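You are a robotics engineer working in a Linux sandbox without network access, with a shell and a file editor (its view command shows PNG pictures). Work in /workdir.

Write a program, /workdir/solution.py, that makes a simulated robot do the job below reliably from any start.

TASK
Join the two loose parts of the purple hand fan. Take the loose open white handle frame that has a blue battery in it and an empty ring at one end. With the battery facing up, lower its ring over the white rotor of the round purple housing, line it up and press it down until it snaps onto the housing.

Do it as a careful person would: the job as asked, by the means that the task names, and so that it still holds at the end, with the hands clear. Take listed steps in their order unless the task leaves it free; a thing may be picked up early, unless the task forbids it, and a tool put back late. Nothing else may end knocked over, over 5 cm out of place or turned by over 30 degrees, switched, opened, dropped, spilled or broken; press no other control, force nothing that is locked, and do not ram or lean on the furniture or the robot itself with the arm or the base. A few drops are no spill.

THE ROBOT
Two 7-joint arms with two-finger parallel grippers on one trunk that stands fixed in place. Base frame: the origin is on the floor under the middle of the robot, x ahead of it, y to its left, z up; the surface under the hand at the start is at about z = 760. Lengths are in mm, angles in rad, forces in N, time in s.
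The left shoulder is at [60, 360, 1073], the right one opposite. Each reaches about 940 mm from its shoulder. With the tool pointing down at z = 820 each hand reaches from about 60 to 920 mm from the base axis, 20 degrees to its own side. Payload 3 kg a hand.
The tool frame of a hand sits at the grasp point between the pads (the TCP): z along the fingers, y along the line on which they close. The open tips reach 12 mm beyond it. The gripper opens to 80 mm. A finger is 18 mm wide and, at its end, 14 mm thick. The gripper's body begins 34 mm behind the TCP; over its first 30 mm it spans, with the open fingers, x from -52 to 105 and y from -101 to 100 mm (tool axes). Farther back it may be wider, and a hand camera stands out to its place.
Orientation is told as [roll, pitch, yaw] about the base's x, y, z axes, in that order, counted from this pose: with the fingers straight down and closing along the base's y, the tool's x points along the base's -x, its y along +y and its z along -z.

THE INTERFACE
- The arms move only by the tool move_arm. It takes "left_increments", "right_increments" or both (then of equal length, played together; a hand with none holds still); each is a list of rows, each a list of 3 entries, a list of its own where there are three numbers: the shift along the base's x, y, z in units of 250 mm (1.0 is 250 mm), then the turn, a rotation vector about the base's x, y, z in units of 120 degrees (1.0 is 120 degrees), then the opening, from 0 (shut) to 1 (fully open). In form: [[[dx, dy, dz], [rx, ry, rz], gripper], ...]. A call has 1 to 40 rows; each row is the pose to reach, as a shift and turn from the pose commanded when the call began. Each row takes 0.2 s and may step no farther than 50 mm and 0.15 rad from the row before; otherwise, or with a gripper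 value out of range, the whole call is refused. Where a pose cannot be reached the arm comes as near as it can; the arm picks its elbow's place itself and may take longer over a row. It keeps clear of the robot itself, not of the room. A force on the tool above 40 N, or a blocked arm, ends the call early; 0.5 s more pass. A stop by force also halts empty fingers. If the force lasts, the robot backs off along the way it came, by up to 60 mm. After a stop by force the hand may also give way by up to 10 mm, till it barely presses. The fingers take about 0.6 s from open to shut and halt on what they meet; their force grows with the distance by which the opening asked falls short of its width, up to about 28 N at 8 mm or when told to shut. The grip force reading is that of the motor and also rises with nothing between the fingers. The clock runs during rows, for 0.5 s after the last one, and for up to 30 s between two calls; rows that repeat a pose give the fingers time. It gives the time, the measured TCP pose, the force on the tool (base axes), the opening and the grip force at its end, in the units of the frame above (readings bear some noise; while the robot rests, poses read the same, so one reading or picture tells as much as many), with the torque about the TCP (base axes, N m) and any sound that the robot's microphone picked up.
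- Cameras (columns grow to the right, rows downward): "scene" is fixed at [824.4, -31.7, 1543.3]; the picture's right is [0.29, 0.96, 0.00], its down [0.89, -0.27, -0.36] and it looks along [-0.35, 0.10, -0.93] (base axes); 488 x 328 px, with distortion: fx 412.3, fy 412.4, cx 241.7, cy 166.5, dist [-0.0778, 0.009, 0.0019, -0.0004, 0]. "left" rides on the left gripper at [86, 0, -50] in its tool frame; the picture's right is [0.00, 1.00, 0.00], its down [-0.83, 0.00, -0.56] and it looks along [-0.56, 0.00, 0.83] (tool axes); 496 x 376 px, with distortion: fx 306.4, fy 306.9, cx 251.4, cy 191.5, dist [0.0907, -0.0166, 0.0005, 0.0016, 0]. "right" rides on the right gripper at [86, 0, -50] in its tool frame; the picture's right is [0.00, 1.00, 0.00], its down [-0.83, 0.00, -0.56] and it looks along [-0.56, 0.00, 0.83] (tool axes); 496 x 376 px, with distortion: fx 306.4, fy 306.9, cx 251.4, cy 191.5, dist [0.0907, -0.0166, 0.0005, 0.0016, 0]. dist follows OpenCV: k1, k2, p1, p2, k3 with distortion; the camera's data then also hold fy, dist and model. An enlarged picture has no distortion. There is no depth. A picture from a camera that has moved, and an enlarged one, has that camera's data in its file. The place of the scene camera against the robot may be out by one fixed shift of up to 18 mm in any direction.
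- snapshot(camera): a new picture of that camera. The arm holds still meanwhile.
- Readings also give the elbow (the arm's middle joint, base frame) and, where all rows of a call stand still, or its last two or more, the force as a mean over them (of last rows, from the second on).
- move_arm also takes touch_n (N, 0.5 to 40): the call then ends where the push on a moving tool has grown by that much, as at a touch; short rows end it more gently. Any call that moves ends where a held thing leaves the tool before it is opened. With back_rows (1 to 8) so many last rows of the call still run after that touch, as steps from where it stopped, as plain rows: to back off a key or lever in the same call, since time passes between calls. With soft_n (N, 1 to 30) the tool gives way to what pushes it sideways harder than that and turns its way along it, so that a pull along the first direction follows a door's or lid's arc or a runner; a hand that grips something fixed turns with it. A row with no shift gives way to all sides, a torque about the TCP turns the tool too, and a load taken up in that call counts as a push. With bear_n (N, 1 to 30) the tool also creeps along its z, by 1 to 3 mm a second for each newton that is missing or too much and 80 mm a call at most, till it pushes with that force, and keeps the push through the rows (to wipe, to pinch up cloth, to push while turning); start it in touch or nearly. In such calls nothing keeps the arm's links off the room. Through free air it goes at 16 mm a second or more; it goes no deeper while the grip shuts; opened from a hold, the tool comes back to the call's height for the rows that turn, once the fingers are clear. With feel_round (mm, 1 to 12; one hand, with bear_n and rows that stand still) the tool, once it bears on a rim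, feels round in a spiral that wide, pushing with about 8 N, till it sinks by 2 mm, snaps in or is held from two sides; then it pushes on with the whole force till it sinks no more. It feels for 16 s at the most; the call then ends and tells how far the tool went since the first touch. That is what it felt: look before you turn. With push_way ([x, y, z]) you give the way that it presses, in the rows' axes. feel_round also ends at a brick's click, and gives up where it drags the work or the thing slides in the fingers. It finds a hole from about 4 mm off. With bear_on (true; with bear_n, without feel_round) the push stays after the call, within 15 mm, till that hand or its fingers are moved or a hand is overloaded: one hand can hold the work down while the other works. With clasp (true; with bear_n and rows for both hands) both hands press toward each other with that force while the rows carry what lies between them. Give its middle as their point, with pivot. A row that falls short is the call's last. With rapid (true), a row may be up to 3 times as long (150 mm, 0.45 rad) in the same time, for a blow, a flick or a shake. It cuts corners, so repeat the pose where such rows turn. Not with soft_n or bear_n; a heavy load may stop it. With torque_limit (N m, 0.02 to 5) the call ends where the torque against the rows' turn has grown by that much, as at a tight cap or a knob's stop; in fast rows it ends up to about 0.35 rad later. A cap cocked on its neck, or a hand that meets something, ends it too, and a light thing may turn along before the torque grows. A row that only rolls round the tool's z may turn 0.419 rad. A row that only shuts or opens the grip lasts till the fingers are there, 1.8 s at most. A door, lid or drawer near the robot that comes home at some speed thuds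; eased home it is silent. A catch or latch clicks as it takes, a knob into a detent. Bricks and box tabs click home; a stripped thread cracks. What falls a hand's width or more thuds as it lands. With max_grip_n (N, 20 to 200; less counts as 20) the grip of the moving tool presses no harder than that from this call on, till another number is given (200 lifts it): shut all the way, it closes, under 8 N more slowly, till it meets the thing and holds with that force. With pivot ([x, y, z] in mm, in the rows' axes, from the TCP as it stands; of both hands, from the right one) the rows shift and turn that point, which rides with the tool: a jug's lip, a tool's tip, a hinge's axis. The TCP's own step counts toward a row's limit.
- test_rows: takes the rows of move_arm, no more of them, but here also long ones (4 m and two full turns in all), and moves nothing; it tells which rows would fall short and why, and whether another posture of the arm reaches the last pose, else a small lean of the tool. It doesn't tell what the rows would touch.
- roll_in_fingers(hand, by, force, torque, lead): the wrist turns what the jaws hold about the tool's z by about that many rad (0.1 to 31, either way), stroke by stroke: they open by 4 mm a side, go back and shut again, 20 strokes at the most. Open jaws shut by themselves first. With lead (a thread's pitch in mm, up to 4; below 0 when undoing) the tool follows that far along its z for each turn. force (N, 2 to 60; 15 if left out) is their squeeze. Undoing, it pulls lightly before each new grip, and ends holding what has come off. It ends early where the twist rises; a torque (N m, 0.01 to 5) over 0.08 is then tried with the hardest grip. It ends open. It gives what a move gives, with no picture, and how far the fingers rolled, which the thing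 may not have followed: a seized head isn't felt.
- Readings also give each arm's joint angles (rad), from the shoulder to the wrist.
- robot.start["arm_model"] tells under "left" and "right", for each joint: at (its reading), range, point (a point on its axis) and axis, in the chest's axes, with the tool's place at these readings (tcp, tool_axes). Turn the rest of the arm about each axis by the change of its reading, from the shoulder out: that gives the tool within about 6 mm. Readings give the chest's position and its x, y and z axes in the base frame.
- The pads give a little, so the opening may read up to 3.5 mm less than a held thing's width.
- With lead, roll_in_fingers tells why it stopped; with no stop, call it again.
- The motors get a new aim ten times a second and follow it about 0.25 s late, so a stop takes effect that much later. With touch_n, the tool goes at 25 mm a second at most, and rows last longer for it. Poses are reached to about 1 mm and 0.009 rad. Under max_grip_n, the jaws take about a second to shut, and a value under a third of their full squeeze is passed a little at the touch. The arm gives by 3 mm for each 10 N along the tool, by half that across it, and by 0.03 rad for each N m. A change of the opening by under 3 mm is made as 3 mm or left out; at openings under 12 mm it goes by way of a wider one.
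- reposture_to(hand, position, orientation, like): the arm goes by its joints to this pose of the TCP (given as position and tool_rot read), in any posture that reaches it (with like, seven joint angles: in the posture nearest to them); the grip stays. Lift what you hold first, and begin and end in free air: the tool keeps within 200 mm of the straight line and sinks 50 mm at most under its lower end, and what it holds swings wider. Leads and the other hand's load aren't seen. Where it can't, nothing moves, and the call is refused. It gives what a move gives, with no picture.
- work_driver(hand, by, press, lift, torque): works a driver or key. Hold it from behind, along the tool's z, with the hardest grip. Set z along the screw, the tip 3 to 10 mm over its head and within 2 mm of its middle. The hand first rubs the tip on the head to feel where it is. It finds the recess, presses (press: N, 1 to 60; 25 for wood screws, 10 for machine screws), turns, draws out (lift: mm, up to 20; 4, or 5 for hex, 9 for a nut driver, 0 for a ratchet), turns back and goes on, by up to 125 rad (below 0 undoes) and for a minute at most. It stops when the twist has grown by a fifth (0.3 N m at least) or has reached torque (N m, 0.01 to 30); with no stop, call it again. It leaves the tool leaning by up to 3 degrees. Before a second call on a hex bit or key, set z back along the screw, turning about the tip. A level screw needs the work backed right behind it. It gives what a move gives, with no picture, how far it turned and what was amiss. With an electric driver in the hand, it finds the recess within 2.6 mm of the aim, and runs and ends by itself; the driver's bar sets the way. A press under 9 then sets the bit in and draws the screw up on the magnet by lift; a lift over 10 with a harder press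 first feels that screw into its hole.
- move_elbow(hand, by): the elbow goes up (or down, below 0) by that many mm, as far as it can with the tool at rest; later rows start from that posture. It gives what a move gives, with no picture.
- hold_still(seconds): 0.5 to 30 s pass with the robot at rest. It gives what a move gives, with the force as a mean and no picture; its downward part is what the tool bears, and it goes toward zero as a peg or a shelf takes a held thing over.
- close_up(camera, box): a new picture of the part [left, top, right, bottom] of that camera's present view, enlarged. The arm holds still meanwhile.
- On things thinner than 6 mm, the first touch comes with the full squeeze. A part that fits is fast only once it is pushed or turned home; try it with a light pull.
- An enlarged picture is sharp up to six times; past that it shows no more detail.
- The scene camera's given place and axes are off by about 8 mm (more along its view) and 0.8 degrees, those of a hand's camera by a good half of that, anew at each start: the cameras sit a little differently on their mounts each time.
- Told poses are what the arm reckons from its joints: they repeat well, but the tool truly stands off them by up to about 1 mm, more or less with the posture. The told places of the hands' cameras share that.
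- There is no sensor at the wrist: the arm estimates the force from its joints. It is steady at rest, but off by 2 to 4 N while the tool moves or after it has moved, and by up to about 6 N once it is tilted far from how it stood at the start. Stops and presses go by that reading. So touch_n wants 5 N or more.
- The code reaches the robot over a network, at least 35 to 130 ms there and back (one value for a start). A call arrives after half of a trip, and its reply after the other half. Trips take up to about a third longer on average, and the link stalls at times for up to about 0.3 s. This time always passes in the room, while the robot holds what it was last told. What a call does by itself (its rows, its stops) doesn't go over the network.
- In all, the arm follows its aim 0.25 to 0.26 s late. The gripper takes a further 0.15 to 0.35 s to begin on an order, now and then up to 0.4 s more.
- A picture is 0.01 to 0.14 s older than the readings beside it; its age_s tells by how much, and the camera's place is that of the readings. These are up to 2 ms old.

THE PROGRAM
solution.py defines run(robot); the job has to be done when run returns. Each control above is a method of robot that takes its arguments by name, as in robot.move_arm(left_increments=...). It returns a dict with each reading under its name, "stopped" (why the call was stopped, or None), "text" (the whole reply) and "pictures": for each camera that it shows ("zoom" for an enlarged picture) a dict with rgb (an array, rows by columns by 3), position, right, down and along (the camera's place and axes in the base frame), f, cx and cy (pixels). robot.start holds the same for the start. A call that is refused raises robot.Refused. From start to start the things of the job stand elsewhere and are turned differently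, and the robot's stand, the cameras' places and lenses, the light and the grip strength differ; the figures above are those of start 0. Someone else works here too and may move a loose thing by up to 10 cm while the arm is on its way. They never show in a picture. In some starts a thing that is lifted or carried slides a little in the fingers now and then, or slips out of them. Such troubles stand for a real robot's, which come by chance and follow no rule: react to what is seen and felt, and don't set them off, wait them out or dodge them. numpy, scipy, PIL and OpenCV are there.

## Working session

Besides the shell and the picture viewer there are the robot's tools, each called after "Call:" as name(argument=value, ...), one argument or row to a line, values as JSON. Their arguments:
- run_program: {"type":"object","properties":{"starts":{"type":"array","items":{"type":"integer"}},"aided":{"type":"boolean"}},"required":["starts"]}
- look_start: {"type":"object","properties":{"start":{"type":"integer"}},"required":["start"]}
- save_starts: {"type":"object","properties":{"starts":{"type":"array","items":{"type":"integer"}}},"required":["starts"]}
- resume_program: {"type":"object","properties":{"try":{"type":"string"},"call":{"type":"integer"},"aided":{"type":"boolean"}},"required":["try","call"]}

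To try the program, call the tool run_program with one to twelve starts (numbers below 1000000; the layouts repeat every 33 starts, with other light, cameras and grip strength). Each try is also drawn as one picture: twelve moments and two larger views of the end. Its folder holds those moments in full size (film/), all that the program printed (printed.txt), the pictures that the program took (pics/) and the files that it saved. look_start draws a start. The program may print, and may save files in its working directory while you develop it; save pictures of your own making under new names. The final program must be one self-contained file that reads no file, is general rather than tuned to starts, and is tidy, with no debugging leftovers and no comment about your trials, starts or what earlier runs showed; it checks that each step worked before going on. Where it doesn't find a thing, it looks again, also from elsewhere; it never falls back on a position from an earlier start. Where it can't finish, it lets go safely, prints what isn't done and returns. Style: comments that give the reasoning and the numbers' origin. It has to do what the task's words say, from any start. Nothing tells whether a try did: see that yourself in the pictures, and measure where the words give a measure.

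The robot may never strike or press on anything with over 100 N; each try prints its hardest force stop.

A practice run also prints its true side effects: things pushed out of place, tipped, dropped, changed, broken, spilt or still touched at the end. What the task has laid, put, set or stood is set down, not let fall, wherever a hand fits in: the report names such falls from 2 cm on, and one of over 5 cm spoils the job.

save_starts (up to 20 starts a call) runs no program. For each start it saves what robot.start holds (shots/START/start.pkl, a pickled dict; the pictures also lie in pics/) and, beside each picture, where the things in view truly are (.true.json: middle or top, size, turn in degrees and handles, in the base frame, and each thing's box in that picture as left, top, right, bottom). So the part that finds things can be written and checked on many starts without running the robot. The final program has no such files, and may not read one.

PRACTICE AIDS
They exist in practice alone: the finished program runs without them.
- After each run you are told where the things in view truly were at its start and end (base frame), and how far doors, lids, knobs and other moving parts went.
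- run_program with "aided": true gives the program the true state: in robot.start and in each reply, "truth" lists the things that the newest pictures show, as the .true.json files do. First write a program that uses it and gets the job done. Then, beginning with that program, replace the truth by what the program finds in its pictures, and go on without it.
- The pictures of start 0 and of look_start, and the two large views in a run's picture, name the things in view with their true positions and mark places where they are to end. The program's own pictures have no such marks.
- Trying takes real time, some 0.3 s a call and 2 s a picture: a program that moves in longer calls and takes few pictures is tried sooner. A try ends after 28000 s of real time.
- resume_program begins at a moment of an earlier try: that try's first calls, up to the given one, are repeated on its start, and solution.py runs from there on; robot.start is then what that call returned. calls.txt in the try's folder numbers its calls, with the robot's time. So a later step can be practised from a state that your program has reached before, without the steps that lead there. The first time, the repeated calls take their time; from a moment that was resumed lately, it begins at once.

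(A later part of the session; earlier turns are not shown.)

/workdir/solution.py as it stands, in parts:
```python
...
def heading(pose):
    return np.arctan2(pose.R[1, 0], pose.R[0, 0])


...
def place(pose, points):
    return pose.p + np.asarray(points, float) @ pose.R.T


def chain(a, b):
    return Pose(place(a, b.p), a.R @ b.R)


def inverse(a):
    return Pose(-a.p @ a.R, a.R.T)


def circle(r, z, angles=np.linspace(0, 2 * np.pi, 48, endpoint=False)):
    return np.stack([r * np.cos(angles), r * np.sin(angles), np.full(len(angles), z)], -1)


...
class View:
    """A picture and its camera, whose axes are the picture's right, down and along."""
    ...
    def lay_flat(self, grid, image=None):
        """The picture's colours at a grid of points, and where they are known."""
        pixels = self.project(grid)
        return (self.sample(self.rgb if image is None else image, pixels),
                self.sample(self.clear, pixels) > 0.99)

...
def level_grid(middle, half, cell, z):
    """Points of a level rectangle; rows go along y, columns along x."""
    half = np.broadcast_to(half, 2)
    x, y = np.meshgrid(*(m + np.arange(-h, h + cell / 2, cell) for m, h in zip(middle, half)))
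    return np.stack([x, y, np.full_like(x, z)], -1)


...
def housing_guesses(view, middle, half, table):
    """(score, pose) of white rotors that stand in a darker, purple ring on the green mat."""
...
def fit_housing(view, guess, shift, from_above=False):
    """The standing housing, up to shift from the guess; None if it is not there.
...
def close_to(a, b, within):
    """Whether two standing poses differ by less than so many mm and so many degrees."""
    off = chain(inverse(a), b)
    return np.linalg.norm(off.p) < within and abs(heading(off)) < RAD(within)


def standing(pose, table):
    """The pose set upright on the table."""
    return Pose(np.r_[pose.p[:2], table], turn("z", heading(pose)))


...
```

View /workdir/dev/m282b.png

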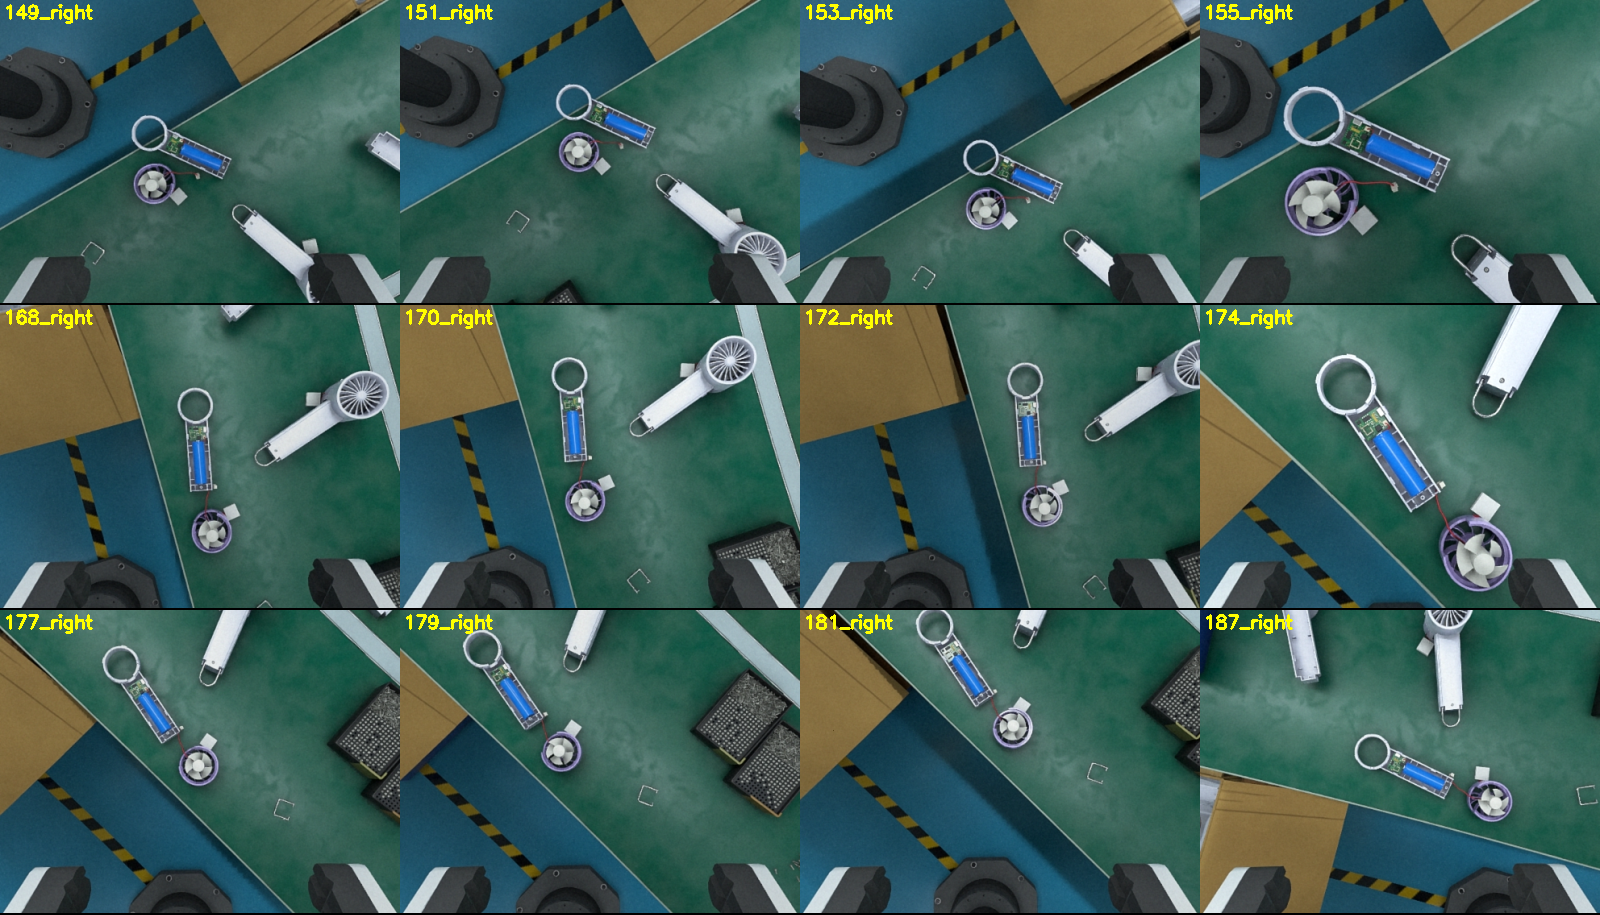

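```bash
cd /workdir && cat dev/src/p1*.py dev/src/p2*.py; cat dev/build.sh; cat dev/x_debug.py | head -60
```

```text
"""Join a hand fan's handle frame to its motor housing.

The program looks, plans and acts in a loop, so that it starts afresh from what it sees
whenever a part has been moved or has slipped. Lengths are mm, angles rad, forces N.
"""
from collections import Counter, namedtuple
from contextlib import suppress

import cv2
import numpy as np
from scipy import ndimage
from scipy.spatial.transform import Rotation

RAD = np.radians
UP = np.array([0., 0., 1.])
TABLE_Z = 760.0                   # as told; the pictures refine it

# Housing, measured from enlarged pictures. Its x axis points out through the notch in its
# wall, in which the frame's handle comes to lie.
RIM_IN, RIM_OUT, RIM_Z = 27.2, 29.5, 26.0
NOTCH_HALF, SILL_Z = RAD(40), 13.0    # half the notch's width, and the wall's height in it
ROTOR_R, ROTOR_Z = 20.5, 45.0
PLATE_WAY = RAD(-59)              # a cooling plate hangs on short leads on this side
LEAD_MIDDLE = (45, 10, 0)         # the motor's lead leaves by the notch and bends aside to its plug
LEAD = np.concatenate([np.linspace([30, 0, 0], [42, 0, 0], 5), np.linspace([42, 0, 0], [56, 24, 0], 10)])

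# Frame, measured likewise. Its origin is under the ring's middle, x runs along the handle.
RING_IN, RING_STEP, RING_OUT = 23.2, 26.0, 27.1
RING_FOOT, LEDGE_Z, RING_Z = 8.3, 14.0, 16.6
WALL_IN, WALL_OUT, WALL_Z = 15.2, 16.7, 13.0
TAIL, BALANCE_AT = 130.5, 78.0
BATTERY_FROM, BATTERY_MIDDLE, BATTERY_TO, BATTERY_Z = 53.5, 86.0, 118.5, 21.0

Pose = namedtuple("Pose", "p R")  # a place and its axes (the columns of R)


class Trouble(Exception):
    """A step did not go as planned: look again and plan anew."""


class OutOfSight(Trouble):
    """No hand can bring its camera over a place."""


class DeadEnd(Trouble):
    """What was seen leaves no way to finish the job."""


def turn(axis, angle):
    return Rotation.from_rotvec(np.eye(3)["xyz".index(axis)] * angle).as_matrix()


def way(angle):
    return np.array([np.cos(angle), np.sin(angle), 0.])


def unit(vector):
    return vector / (np.linalg.norm(vector) + 1e-9)


def wrap(angle):
    return (angle + np.pi) % (2 * np.pi) - np.pi


def heading(pose):
    return np.arctan2(pose.R[1, 0], pose.R[0, 0])


def pitch_of(pose):
    return np.arcsin(-pose.R[2, 0])


def place(pose, points):
    return pose.p + np.asarray(points, float) @ pose.R.T


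def chain(a, b):
    return Pose(place(a, b.p), a.R @ b.R)


def inverse(a):
    return Pose(-a.p @ a.R, a.R.T)


def circle(r, z, angles=np.linspace(0, 2 * np.pi, 48, endpoint=False)):
    return np.stack([r * np.cos(angles), r * np.sin(angles), np.full(len(angles), z)], -1)


def block(xs, ys, zs):
    return np.array([[x, y, z] for x in xs for y in ys for z in zs], float)


def ramp(value, low, high):
    return np.clip((value - low) / (high - low), 0, 1)


# ------------------------------------------------------------------------------- pictures

class View:
    """A picture and its camera, whose axes are the picture's right, down and along."""

    def __init__(self, picture, side=None):
        self.side = side
        self.rgb = picture["rgb"].astype(np.float32)
        self.focal = np.array([picture["f"], picture.get("fy", picture["f"])])
        self.middle = np.array([picture["cx"], picture["cy"]])
        self.dist = picture.get("dist", np.zeros(5))
        axes = [picture[name] for name in ("right", "down", "along")]
        self.told = self.camera = Pose(np.array(picture["position"], float), np.array(axes, float).T)
        self.clear = np.ones(self.rgb.shape[:2], np.float32)

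    def project(self, points):
        q = (np.asarray(points) - self.camera.p) @ self.camera.R
        # Points behind the camera are pushed far off the picture.
        xy = np.clip(q[..., :2] / np.maximum(q[..., 2:], 1e-3), -1.5, 1.5)
        x, y = xy[..., 0], xy[..., 1]
        k1, k2, p1, p2, k3 = self.dist
        r2 = x * x + y * y
        gain = 1 + r2 * (k1 + r2 * (k2 + r2 * k3))
        bent = np.stack([x * gain + 2 * p1 * x * y + p2 * (r2 + 2 * x * x),
                         y * gain + 2 * p2 * x * y + p1 * (r2 + 2 * y * y)], -1)
        return self.middle + self.focal * bent

    @staticmethod
    def sample(image, pixels):
        return cv2.remap(image, pixels.astype(np.float32), None, cv2.INTER_LINEAR)

    def depth(self, points):
        return (points - self.camera.p) @ self.camera.R[:, 2]

    def sees(self, points):
        """The camera shows nothing that is nearer than about 20 mm."""
        return (self.sample(self.clear, self.project(points)[None])[0] > 0.99) & (self.depth(points) > 21)

    def lay_flat(self, grid, image=None):
        """The picture's colours at a grid of points, and where they are known."""
        pixels = self.project(grid)
        return (self.sample(self.rgb if image is None else image, pixels),
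                self.sample(self.clear, pixels) > 0.99)

    def outline(self, points):
        """Mask of what a convex body with these corners covers."""
        mask = np.zeros(self.clear.shape, np.uint8)
        cv2.fillConvexPoly(mask, cv2.convexHull(np.round(self.project(points)).astype(np.int32)), 1)
        return mask > 0

    def hide_fingers(self, tool, gap):
        for side in (1, -1):
            finger = block([-14, 12], side * (gap / 2 + np.array([-2, 34])), [-34, 15])
            self.clear[self.outline(place(tool, finger))] = 0

    def hide_frame(self, frame):
        def disc(r, heights):
            return self.outline(place(frame, np.concatenate([circle(r, z) for z in heights])))
        hole = disc(RING_IN - 0.5, [RING_FOOT]) & disc(RING_IN - 0.5, [RING_Z])
        self.clear[disc(RING_OUT + 0.6, [RING_FOOT, RING_Z]) & ~hole] = 0
        self.clear[self.outline(place(frame, block([20, TAIL], [-18, 18], [0, WALL_Z])))] = 0


def level_grid(middle, half, cell, z):
    """Points of a level rectangle; rows go along y, columns along x."""
    half = np.broadcast_to(half, 2)
    x, y = np.meshgrid(*(m + np.arange(-h, h + cell / 2, cell) for m, h in zip(middle, half)))
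    return np.stack([x, y, np.full_like(x, z)], -1)


def tints(rgb):
    """Log ratios red/green and blue/green: light and shade leave them alone."""
    logs = np.log(rgb + 8)
    return logs[..., 0] - logs[..., 1], logs[..., 2] - logs[..., 1]
# ------------------------------------------------------------- rough search, seen from above

SEARCH_CELL = 2.0


def around(image, radius):
    """For every cell, the image's values at 16 places on a circle round it."""
    shifts = circle(radius / SEARCH_CELL, 0, np.arange(16) * np.pi / 8)
    return np.array([cv2.warpAffine(image, np.array([[1, 0, -x], [0, 1, -y]]), image.shape[::-1])
                     for x, y, _ in shifts])


def blur(image, mm):
    return cv2.GaussianBlur(image, (0, 0), mm / SEARCH_CELL)


def peaks(score, least):
    """The best cells, each at least 20 mm from a better one."""
    found = []
    score = score.copy()
    while len(found) < 8 and score.max() > least:
        row, column = np.unravel_index(score.argmax(), score.shape)
        found.append((float(score[row, column]), (row, column)))
        cv2.circle(score, (int(column), int(row)), int(20 / SEARCH_CELL), 0, -1)
    return found


def housing_guesses(view, middle, half, table):
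    """(score, pose) of white rotors that stand in a darker, purple ring on the green mat."""
    lift = 32                                     # between the rim and the rotor's top
    grid = level_grid(middle, half, SEARCH_CELL, table + lift)
    rgb, known = view.lay_flat(grid)
    rgb *= known[..., None]
    light = rgb.mean(-1)
    red, blue = tints(rgb)
    core, core_red, core_blue = blur(light, 7) + 1, blur(red, 7), blur(blue, 7)
    gap = 1 - np.sort(around(light, 23), 0)[11] / core
    beyond = 1 - np.sort(around(light, 37), 0)[11] / core
    # Colours are judged against the rotor's, which cancels the camera's cast.
    bluer = around(blue, 25).mean(0) - core_blue
    redder = around(red, 25).mean(0) - core_red
    green = np.minimum(core_red - around(red, 44) - 0.12, core_blue - around(blue, 44) + 0.05)
    mat = np.sort(green, 0)[10]
    score = (np.clip(gap, 0, 1) * ramp(beyond, 0.1, 0.3) * ramp(bluer, 0, 0.12)
             * ramp(redder, -0.25, -0.08) * ramp(mat, -0.06, 0.02) * ramp(core, 70, 140)
             * ramp(-np.hypot(core_red, core_blue), -0.35, -0.2))
    return [(value, Pose(grid[at] - lift * UP, np.eye(3))) for value, at in peaks(score, 0.03)]


def blueness(rgb):
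    """About 1.5 on the battery, near 0 on white and purple, below 0 on the mat."""
    red, blue = tints(rgb)
    return np.minimum(blue - red, 3 * blue)


def frame_guesses(view, middle, half, table):
    """(score, pose) of white rings with green inside that have a blue battery beside them."""
    grid = level_grid(middle, half, SEARCH_CELL, table + RING_Z)
    rgb, known = view.lay_flat(grid)
    rgb *= known[..., None]
    light = rgb.mean(-1)
    red, blue = tints(rgb)
    darker = np.maximum(blur(light, 7), around(light, 34))
    contrast = np.clip(1 - darker / (around(light, 25) + 1), -0.1, 0.5).mean(0)
    score = contrast * ramp(-blur(red + blue, 7), 0.05, 0.2)

    angles = RAD(np.arange(0, 360, 2))
    along = np.arange(BATTERY_FROM + 6, BATTERY_TO - 5, 4)
    strips = [block(along, ys, [0]) for ys in ([-5, 0, 5], [-17, -15], [15, 17])]
    guesses = []
    for value, at in peaks(score, 0.15):
        lines = [grid[at] + np.array([strip @ turn("z", a).T for a in angles]) for strip in strips]
        core, left, right = (blueness(view.lay_flat(points)[0]).mean(1) for points in lines)
        battery = core - np.maximum(np.maximum(left, right), 0)
        k = battery.argmax()
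        if battery[k] > 0.25:
            guesses.append((value * ramp(battery[k], 0, 0.8),
                            Pose(grid[at] - RING_Z * UP, turn("z", angles[k]))))
    return sorted(guesses, key=lambda guess: -guess[0])


def frame_by_battery(view, last, half, table):
    """A frame within half of its last pose, found by its blue bar however it leans; or None.

    Gives the pose as if it lay flat and, in case it stands on its side, the side (+1 or -1 along
    y) to which its floor faces. That is where the white wall shows beside the bar.
    """
    middle = place(last, [BATTERY_MIDDLE, 0, 0])
    grid = level_grid(middle, half, 1, table + BATTERY_Z)
    rgb, known = view.lay_flat(grid)
    blue = blueness(rgb) * known
    bars = []
    # The ground beyond the table is blue as well, but paler.
    for least in (0.5, 0.8, 1.1, 1.4):
        mask = cv2.morphologyEx((blue > least).astype(np.uint8), cv2.MORPH_CLOSE, np.ones((3, 3)))
        mask = cv2.morphologyEx(mask, cv2.MORPH_OPEN, np.ones((3, 3)))
        for outline in cv2.findContours(mask, cv2.RETR_LIST, cv2.CHAIN_APPROX_SIMPLE)[0]:
            centre, (a, b), angle = cv2.minAreaRect(outline)
            if 52 < max(a, b) < 75 and 3 < min(a, b) < 28 and cv2.contourArea(outline) > 0.65 * a * b:
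                bars.append((grid[0, 0] + [*centre, 0], min(a, b), RAD(angle + 90 * (b > a))))
        if bars:
            break
    else:
        return None
    centre, width, angle = min(bars, key=lambda bar: np.linalg.norm(bar[0] - middle))
    # A fall turns the frame by less than a quarter turn, which tells ring from tail.
    bar = Pose(centre, turn("z", heading(last) + wrap(2 * (angle - heading(last))) / 2))
    beside = block(np.arange(-30, 31, 3), width / 2 + np.array([3, 5, 7]), [0])
    side = max((1, -1), key=lambda k: view.lay_flat(place(bar, k * beside)[None])[0].min(-1).mean())
    origin = [-BATTERY_MIDDLE, side * max(BATTERY_Z - width - 2, 0) / 2, -BATTERY_Z]
    return Pose(place(bar, origin), bar.R), side
#!/bin/bash
# usage: build.sh [extra files]  -> solution.py
cd /workdir; python - "$@" <<'P'
import glob,sys
parts=sorted(glob.glob('dev/src/p[0-9]_*.py'))+sys.argv[1:]
open('solution.py','w').write('\n\n'.join(open(f).read().rstrip('\n')+'\n' for f in parts))
P
python -m py_compile solution.py && wc -l solution.py
# ---- DEBUG wrappers (dev only)
import pickle as _pk, time as _time
np.set_printoptions(precision=2,suppress=True,linewidth=200)
_LOG=[]; _T0=_time.process_time()
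def _show(P): return np.r_[P.p,np.degrees(Rotation.from_matrix(P.R).as_euler('xyz'))]
_f=open('log.txt','w')
def _log(*a):
    print(*a,file=_f); _f.flush()
def _pv(v):
    d=dict(v.__dict__); d['rgb']=d['rgb'].astype('u1'); d['clear']=d['clear']>0; d['told']=tuple(d['told']); d['camera']=tuple(d['camera']); return d
def _wrapfit(name):
    g=globals()[name]
    def w(view,guess,*a,**k):
        r=g(view,guess,*a,**k)
        _log('  ',name,'guess',_show(guess),'->',r and (_show(r.pose),round(float(r.share),2),r.count))
        _LOG.append((name,_pv(view),tuple(guess),a,r and (tuple(r.pose),r.share,r.count)))
        return r
    globals()[name]=w
for _n in ('fit_housing','fit_frame','fit_held_frame'): _wrapfit(_n)
_LAST={}
_fb=frame_by_battery
def frame_by_battery(view,last,half,table):
    r=_fb(view,last,half,table); _log('   battery',r and (_show(r[0]),r[1])); _LOG.append(('battery',_pv(view),tuple(last),(half,table),r and (tuple(r[0]),r[1],0))); return r
def _wrapm(cls,name,post=None):
    g=getattr(cls,name)
    def w(self,*a,**k):
        if not post: _log(name,'t',_LAST.get('t'),'cpu',round(_time.process_time()-_T0))
        r=g(self,*a,**k)
        if post: post(self,r,*a,**k)
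        return r
    setattr(cls,name,w)
for _n in ('look_round','survey','inspect_housing','shift_housing','pick_frame','put_frame_down','seat_ring','line_up','let_go','press_ring','clear_hands','carry','pass_frame_on','recover_frame','lay_frame_flat','lower_ring','see_frame_on_housing'): _wrapm(Job,_n)
def _truth(rep):
    return ' '.join(f"{t['name'][:5]}{t['centre']}/{t['yaw']}/{t['tilt']}" for t in rep.get('truth') or [] if t['name'] in ('motor housing',) or (t['name']=='handle frame' and t['centre'][0]<870 and abs(t['centre'][0]-879)>2))
def _cool(rep):
    j=_LAST.get('job')
    if j and j.housing:
        for t in rep.get('truth') or []:
            if t['name'] in ('cooling plate','motor plug') and np.linalg.norm((np.array(t['centre'])-j.housing.p)[:2])<85:
                v=(t['name'],tuple(t['centre']),t['yaw'],t['tilt'])
                if v!=_LAST.get(t['name']): _LAST[t['name']]=v; _log('   COOLER',v)
def _pplay(self,r,stances,opening,**k):
    _cool(self.reading)
    _LAST['t']=self.reading['time']; j=_LAST.get('job')
    _log('     move',self.side[0],len(stances),stances[-1].p,np.degrees(stances[-1][1:]),'err',self.tool.p-stances[-1].p,'F',self.read('ft_force'),'gap',self.read('finger_gap'),'q3',self.read('joint angles')[2],'q7',self.read('joint angles')[6],r or '',self.reading.get('heard') or '',
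         ('ring-h',_show(chain(inverse(j.housing),j.carried()))) if j and j.in_hand and np.linalg.norm((j.carried().p-j.housing.p)[:2])<10 else '',_truth(self.reading))
    if 'feel_round' in k: _log('  FEEL',self.reading['text'][:400])
    if r=='out of reach': _log([l for l in self.reading['text'].split('\n') if 'out of reach' in l])
_wrapm(Arm,'play',_pplay)
_wrapm(Mounts,'learn',lambda s,r,*a:_log('   learn',_show(r),'L',s.offsets['left']*[1,1,1,57,57,57],'R',s.offsets['right']*[1,1,1,57,57,57],'table',round(s.table,2)))
def _pplan(s,r,home):
    _log('  PLAN',r and (round(float(r.cost),1),r.hold.arm.side,round(np.degrees(r.hold.lean)),r.direct,r.shift and (r.shift.arm.side,r.shift.path[-1].p-r.shift.path[0].p,round(np.degrees(r.shift.path[-1].yaw-r.shift.path[0].yaw)),round(np.degrees(r.shift.grip.pitch)))),'room',s.room_cost(s.housing))
    j=_LAST['job']; _LOG.append(('plan',[[_pv(x) for x in v.views] for v in j.surveys],j.table,tuple(s.housing),s.frame and tuple(s.frame),tuple(home)))
_wrapm(Planner,'plan',_pplan)
_wrapm(Planner,'resting_place',lambda s,r,*a:_log('  REST',r[0] and (_show(r[0]),r[1].arm.side,round(np.degrees(r[1].lean)),r[1].at)))
_wrapm(Job,'housing_comes_along',lambda s,r:_log('  ALONG',r))
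_wrapm(Job,'__init__',lambda s,r,*a:_LAST.update(job=s))
_run=run
def run(robot):
    try: _run(robot)
```

```bash
cd /workdir && cat dev/src/p5*.py; grep -n "LEAD" dev/src/*.py; grep -n "^def \|^class \|    def " dev/src/p3*.py
```

```text
# ------------------------------------------------------------------ what stands on the table

STEREO_CELL = 1.5
LOWEST = 7.0                      # anything lower is lost in the map's noise
LOW = 16.0                        # the outline of a lying fan's rounded handle seems about so high
TALLEST = 70.0                    # a whole fan, the tallest thing near the parts


def stereo_points(views, table):
    """Points of the things in the first view, from views taken side by side and looking down.

    The pictures are laid flat on the table; whatever stands above it then appears shifted from
    one to the next, by more the higher it is. Only outlines and patterns give points.
    """
    eye = views[0].camera.p
    grid = level_grid(eye, 300, STEREO_CELL, table)
    size = grid.shape[1::-1]
    flats = [view.lay_flat(grid) for view in views]
    detail = [cv2.GaussianBlur(rgb, (0, 0), 0.7) - cv2.GaussianBlur(rgb, (0, 0), 3) for rgb, _ in flats]
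    usable = [ndimage.binary_erosion(known, iterations=5).astype(np.float32) for _, known in flats]
    # Even steps in that shift, from the floor to about 130 mm over the table.
    shifts = np.arange(-0.68, 0.5, 0.0125)
    costs = []
    for shift in shifts:
        height = (eye[2] - table) * shift / (1 + shift)
        total, count = 0, 1e-3
        for view, image, ok in zip(views[1:], detail[1:], usable[1:]):
            other = view.camera.p
            near, far = (1 - height / (e[2] - table) for e in (eye, other))
            origin = other + (eye + (grid[0, 0] - eye) * near - other) / far
            offset = (origin - grid[0, 0]) / STEREO_CELL
            warp = np.array([[near / far, 0, offset[0]], [0, near / far, offset[1]]])
            image, ok = (cv2.warpAffine(a, warp, size, flags=cv2.INTER_LINEAR | cv2.WARP_INVERSE_MAP)
                         for a in (image, ok))
            total = total + ok * cv2.transform(cv2.absdiff(image, detail[0]), np.ones((1, 3)))
            count = count + ok
        costs.append(np.where(count > 1.9, cv2.GaussianBlur(total, (0, 0), 1.7), np.inf))
    costs = np.array(costs)
    best = np.clip(costs.argmin(0), 1, len(shifts) - 2)
    before, least, after = (np.minimum(np.take_along_axis(costs, best[None] + k, 0)[0], 1e6) for k in (-1, 0, 1))
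    costs[np.abs(np.arange(len(shifts))[:, None, None] - best) <= 4] = np.inf
    rival = costs.min(0)
    sure = (usable[0] > 0) & (np.maximum(before, after) < 1e6) & np.isfinite(rival) & (rival > 1.35 * least + 2)
    fine = np.clip((before - after) / (2 * (before - 2 * least + after) + 1e-6), -0.5, 0.5)
    shift = shifts[best] + 0.0125 * fine
    # A true surface has neighbours at its height; a chance match has not.
    agree = sum(np.roll(sure, d, (0, 1)) & (np.abs(np.roll(shift, d, (0, 1)) - shift) < 0.02)
                for d in np.ndindex(5, 5) for d in [(d[0] - 2, d[1] - 2)])
    # The motor's red lead is limp and belongs to the housing.
    red, blue = tints(flats[0][0])
    lead = ndimage.binary_dilation((red > 0.1) & (red > blue + 0.2), iterations=4)
    # The mat beside an outline borrows its shift, so it is left out.
    keep = sure & (agree >= 12) & ~lead & ~is_mat(*flats[0])
    return eye + (grid[keep] - eye) / (1 + shift[keep, None])


def is_mat(rgb, known):
    """The green of the table's mat; a sheen pales it but keeps its hue."""
    hue, saturation, _ = cv2.split(cv2.cvtColor(cv2.GaussianBlur(rgb, (0, 0), 0.6) / 255, cv2.COLOR_RGB2HSV))
    greenish = known & (np.abs(hue - 150) < 32) & (saturation > 0.12)
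    return greenish & (np.abs(hue - np.median(hue[greenish])) < 22) if greenish.any() else greenish


class TableMap:
    """Heights over the table, where its mat is bare, and how far it reaches; without the parts."""
    CELL = 2.0

    def __init__(self, surveys, table, housing, frame):
        self.table = table
        self.grid = level_grid((650, 0), (550, 900), self.CELL, table)
        self.heights = np.zeros(self.grid.shape[:2], np.float32)
        self.bare = np.zeros(self.grid.shape[:2], bool)
        seen, measured = np.zeros_like(self.bare), np.zeros_like(self.bare)
        for views in surveys:
            points = stereo_points(views, table)
            np.maximum.at(self.heights, self.cells(points), np.minimum(points[:, 2] - table, TALLEST))
            flats = [view.lay_flat(self.grid) for view in views]
            self.bare |= np.any([is_mat(*flat) for flat in flats], 0)
            seen |= flats[0][1]
            measured |= ndimage.binary_erosion(np.all([known for _, known in flats], 0), iterations=8)
        outline = self.mat_outline()
        self.inside = ndimage.distance_transform_edt(outline) * self.CELL
        # Nothing tall floats over bare mat: such a point is a chance match.
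        empty = outline & (ndimage.uniform_filter((self.bare | ~outline) * 1., 9) > 0.9)
        self.heights[empty & (self.heights > 22)] = 0
        # A flat rail is let into the table; its shiny edges seem higher than they are.
        self.heights[self.long_strips(seen & outline & ~self.bare) & (self.heights < LOW)] = 0
        own = ndimage.distance_transform_edt(self.parts(housing, frame) == 0) * self.CELL < 12
        self.heights[own] = 0
        self.bare |= own & outline
        # A speck that stands alone is a chance match too; even a wire loop gives more cells than that.
        raised = self.heights >= LOWEST
        labels, _ = ndimage.label(ndimage.binary_dilation(raised, iterations=3))
        size = np.bincount(labels.ravel(), raised.ravel())[labels]
        self.heights[raised & (size < 20)] = 0
        unknown = ndimage.binary_opening(~measured & ~self.bare & (self.inside > 8), iterations=2)
        self.heights[unknown], self.unknown = TALLEST, self.grid[unknown]
        # Thin things that stick out of a tall one, like a fan's wire loop, count as part of it.
        near_tall = ndimage.distance_transform_edt(self.heights < LOW) * self.CELL < 30
        self.heights = np.maximum(self.heights, 12 * (near_tall & ~self.bare & (self.heights > 3)))
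        # What is low, under 5 square cm and by itself is the motor's plug, which fits under the handle.
        self.heights[~near_tall & (size < 125)] = 0

    def long_strips(self, mask):
        """Where the mask runs straight for 300 mm, half as long again as a whole fan."""
        strips = np.zeros(mask.shape, np.uint8)
        length = int(300 / self.CELL)
        lines = cv2.HoughLinesP(mask.astype(np.uint8), 1, RAD(0.5), length, minLineLength=length, maxLineGap=2)
        for x0, y0, x1, y1 in [] if lines is None else lines.reshape(-1, 4).tolist():
            cv2.line(strips, (x0, y0), (x1, y1), 1, 7)
        return strips > 0

    def mat_outline(self):
        labels, _ = ndimage.label(ndimage.binary_opening(self.bare, iterations=4))
        large = (np.bincount(labels.ravel()) > 1500)[labels] & (labels > 0)
        mask = np.zeros(self.bare.shape, np.uint8)
        if large.any():
            cv2.fillConvexPoly(mask, cv2.convexHull(cv2.findNonZero(large.astype(np.uint8))), 1)
        return mask > 0

    def cells(self, points):
        index = np.round((points - self.grid[0, 0]) / self.CELL).astype(int)
        return tuple(np.clip(index[..., k], 0, n - 1) for k, n in zip((1, 0), self.heights.shape))

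    def parts(self, housing=None, frame=None):
        """Heights of the two parts alone."""
        heights = np.zeros_like(self.heights)
        shapes = [(frame, circle(RING_OUT, 0), RING_Z),
                  (frame, block([0, TAIL], [-WALL_OUT, WALL_OUT], [0]), BATTERY_Z),
                  (housing, circle(RIM_OUT, 0), RIM_Z), (housing, circle(ROTOR_R, 0), ROTOR_Z)]
        for pose, corners, top in shapes:
            if pose is not None:
                rows, columns = self.cells(place(pose, corners))
                cv2.fillConvexPoly(heights, cv2.convexHull(np.stack([columns, rows], 1).astype(np.int32)), top)
        return heights

    def obstacles(self, margin, housing=None, frame=None):
        """A function that tells how deep the worst of some points lies in something."""
        reach = 2 * int(margin / self.CELL) + 1
        heights = cv2.dilate(np.maximum(self.heights, self.parts(housing, frame)),
                             cv2.getStructuringElement(cv2.MORPH_ELLIPSE, (reach, reach)))
        heights[heights < LOWEST] = -np.inf
        return lambda points: np.max(heights[self.cells(points)] + self.table - points[..., 2], -1)
dev/src/p1_view.py:24:LEAD_MIDDLE = (45, 10, 0)         # the motor's lead leaves by the notch and bends aside to its plug
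dev/src/p1_view.py:25:LEAD = np.concatenate([np.linspace([30, 0, 0], [42, 0, 0], 5), np.linspace([42, 0, 0], [56, 24, 0], 10)])
dev/src/p6_plan.py:92:    drag = np.linalg.norm(place(shifted(home, angle, slide), LEAD_MIDDLE) - place(home, LEAD_MIDDLE))
dev/src/p6_plan.py:129:        u, v, _ = place(inverse(frame), place(self.housing, LEAD)).T
dev/src/p6_plan.py:258:            free &= np.linalg.norm(points - place(self.housing, LEAD[-1]), axis=2).min(1) > 12
5:def arc_edge(r, z, outward, *spans):
12:def side_edge(xs, y, z, outward):
31:def nudge(pose, step, pivot):
37:def lightness(view, sigma):
42:def pixels_per_mm(view, point):
46:def edge_contrast(view, light, places, points, outward):
48:    def read(some):
56:def search_pose(view, edges, pose, spans):
74:def find_edges(view, light, pose, edges, reach):
95:def fit_pose(view, edges, pose, spread, expected=None):
128:def past_rotor(view, housing, edges):
140:def search_notch(view, guess, shift):
155:def fit_housing(view, guess, shift, from_above=False):
173:def fit_frame(view, guess, shift, tilt, edges=None):
184:def fit_held_frame(view, guess):
195:class Mounts:
202:    def __init__(self):
207:    def true_camera(self, view):
210:    def correct(self, view):
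214:    def knows(self, side):
217:    def margin(self, side):
221:    def learn(self, views, poses, height):
```

```bash
cd /workdir
cat > dev/t_plug.py <<'E'
import sys, json, glob, numpy as np, cv2
sys.path.insert(0,'dev'); import importlib.util
spec=importlib.util.spec_from_file_location('S','dev/final_candidate_7.py'); S=importlib.util.module_from_spec(spec); spec.loader.exec_module(S)
from PIL import Image
def load(p):
    d=json.load(open(p[:-4]+'.json')); d['rgb']=np.array(Image.open(p).convert('RGB')); return S.View(d)
def housing_in(view):
    g=S.housing_guesses(view, view.camera.p+view.camera.R[:,2]*165, 90, 760.)
    if not g: return None
    f=S.fit_housing(view,g[0][1],8,from_above=True)
    return f and S.standing(f.pose,760.)
tiles=[]
for run in sys.argv[1:]:
    zs=sorted(glob.glob(run+'/pics/*_zoom.png'))
    if len(zs)<4: continue
    home=None
    for i in range(0,min(len(zs),4),2):
        v=load(zs[i]); h=housing_in(v)
        if h is None: print(run,'no fit'); break
        if home is None: home=h; continue
        if S.close_to(h,home,3): continue
        grid=S.level_grid([35,0],[55,65],0.4,0); pts=S.place(h,grid.reshape(-1,3)+[0,0,4]).reshape(grid.shape)
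        a,ka=v.lay_flat(pts); b,kb=load(zs[i+1]).lay_flat(pts)
        im=np.ascontiguousarray(np.where(ka[...,None],a,b).astype('u1')[...,::-1])
        def px(p): q=S.place(S.inverse(h),p); return tuple(int(x) for x in (q[:2]-grid[0,0,:2])/0.4)
        for p in S.place(h,S.LEAD): cv2.circle(im,px(p),2,(0,255,255),-1)
        for p in S.place(home,S.LEAD): cv2.circle(im,px(p),2,(255,255,0),-1)
        off=S.chain(S.inverse(home),h)
        cv2.putText(im,f"{run[-3:]} {np.degrees(S.heading(off)):.0f}deg {off.p[0]:.0f},{off.p[1]:.0f}",(3,16),0,0.55,(255,255,255),2)
        tiles.append(im)
while len(tiles)%6: tiles.append(np.zeros_like(tiles[0]))
cv2.imwrite('dev/plugs.png',np.vstack([np.hstack(tiles[i:i+6]) for i in range(0,len(tiles),6)]))
print(len(tiles))
E
python dev/t_plug.py runs/078_* runs/079_* runs/099_* runs/118_*
```

```text
24
```

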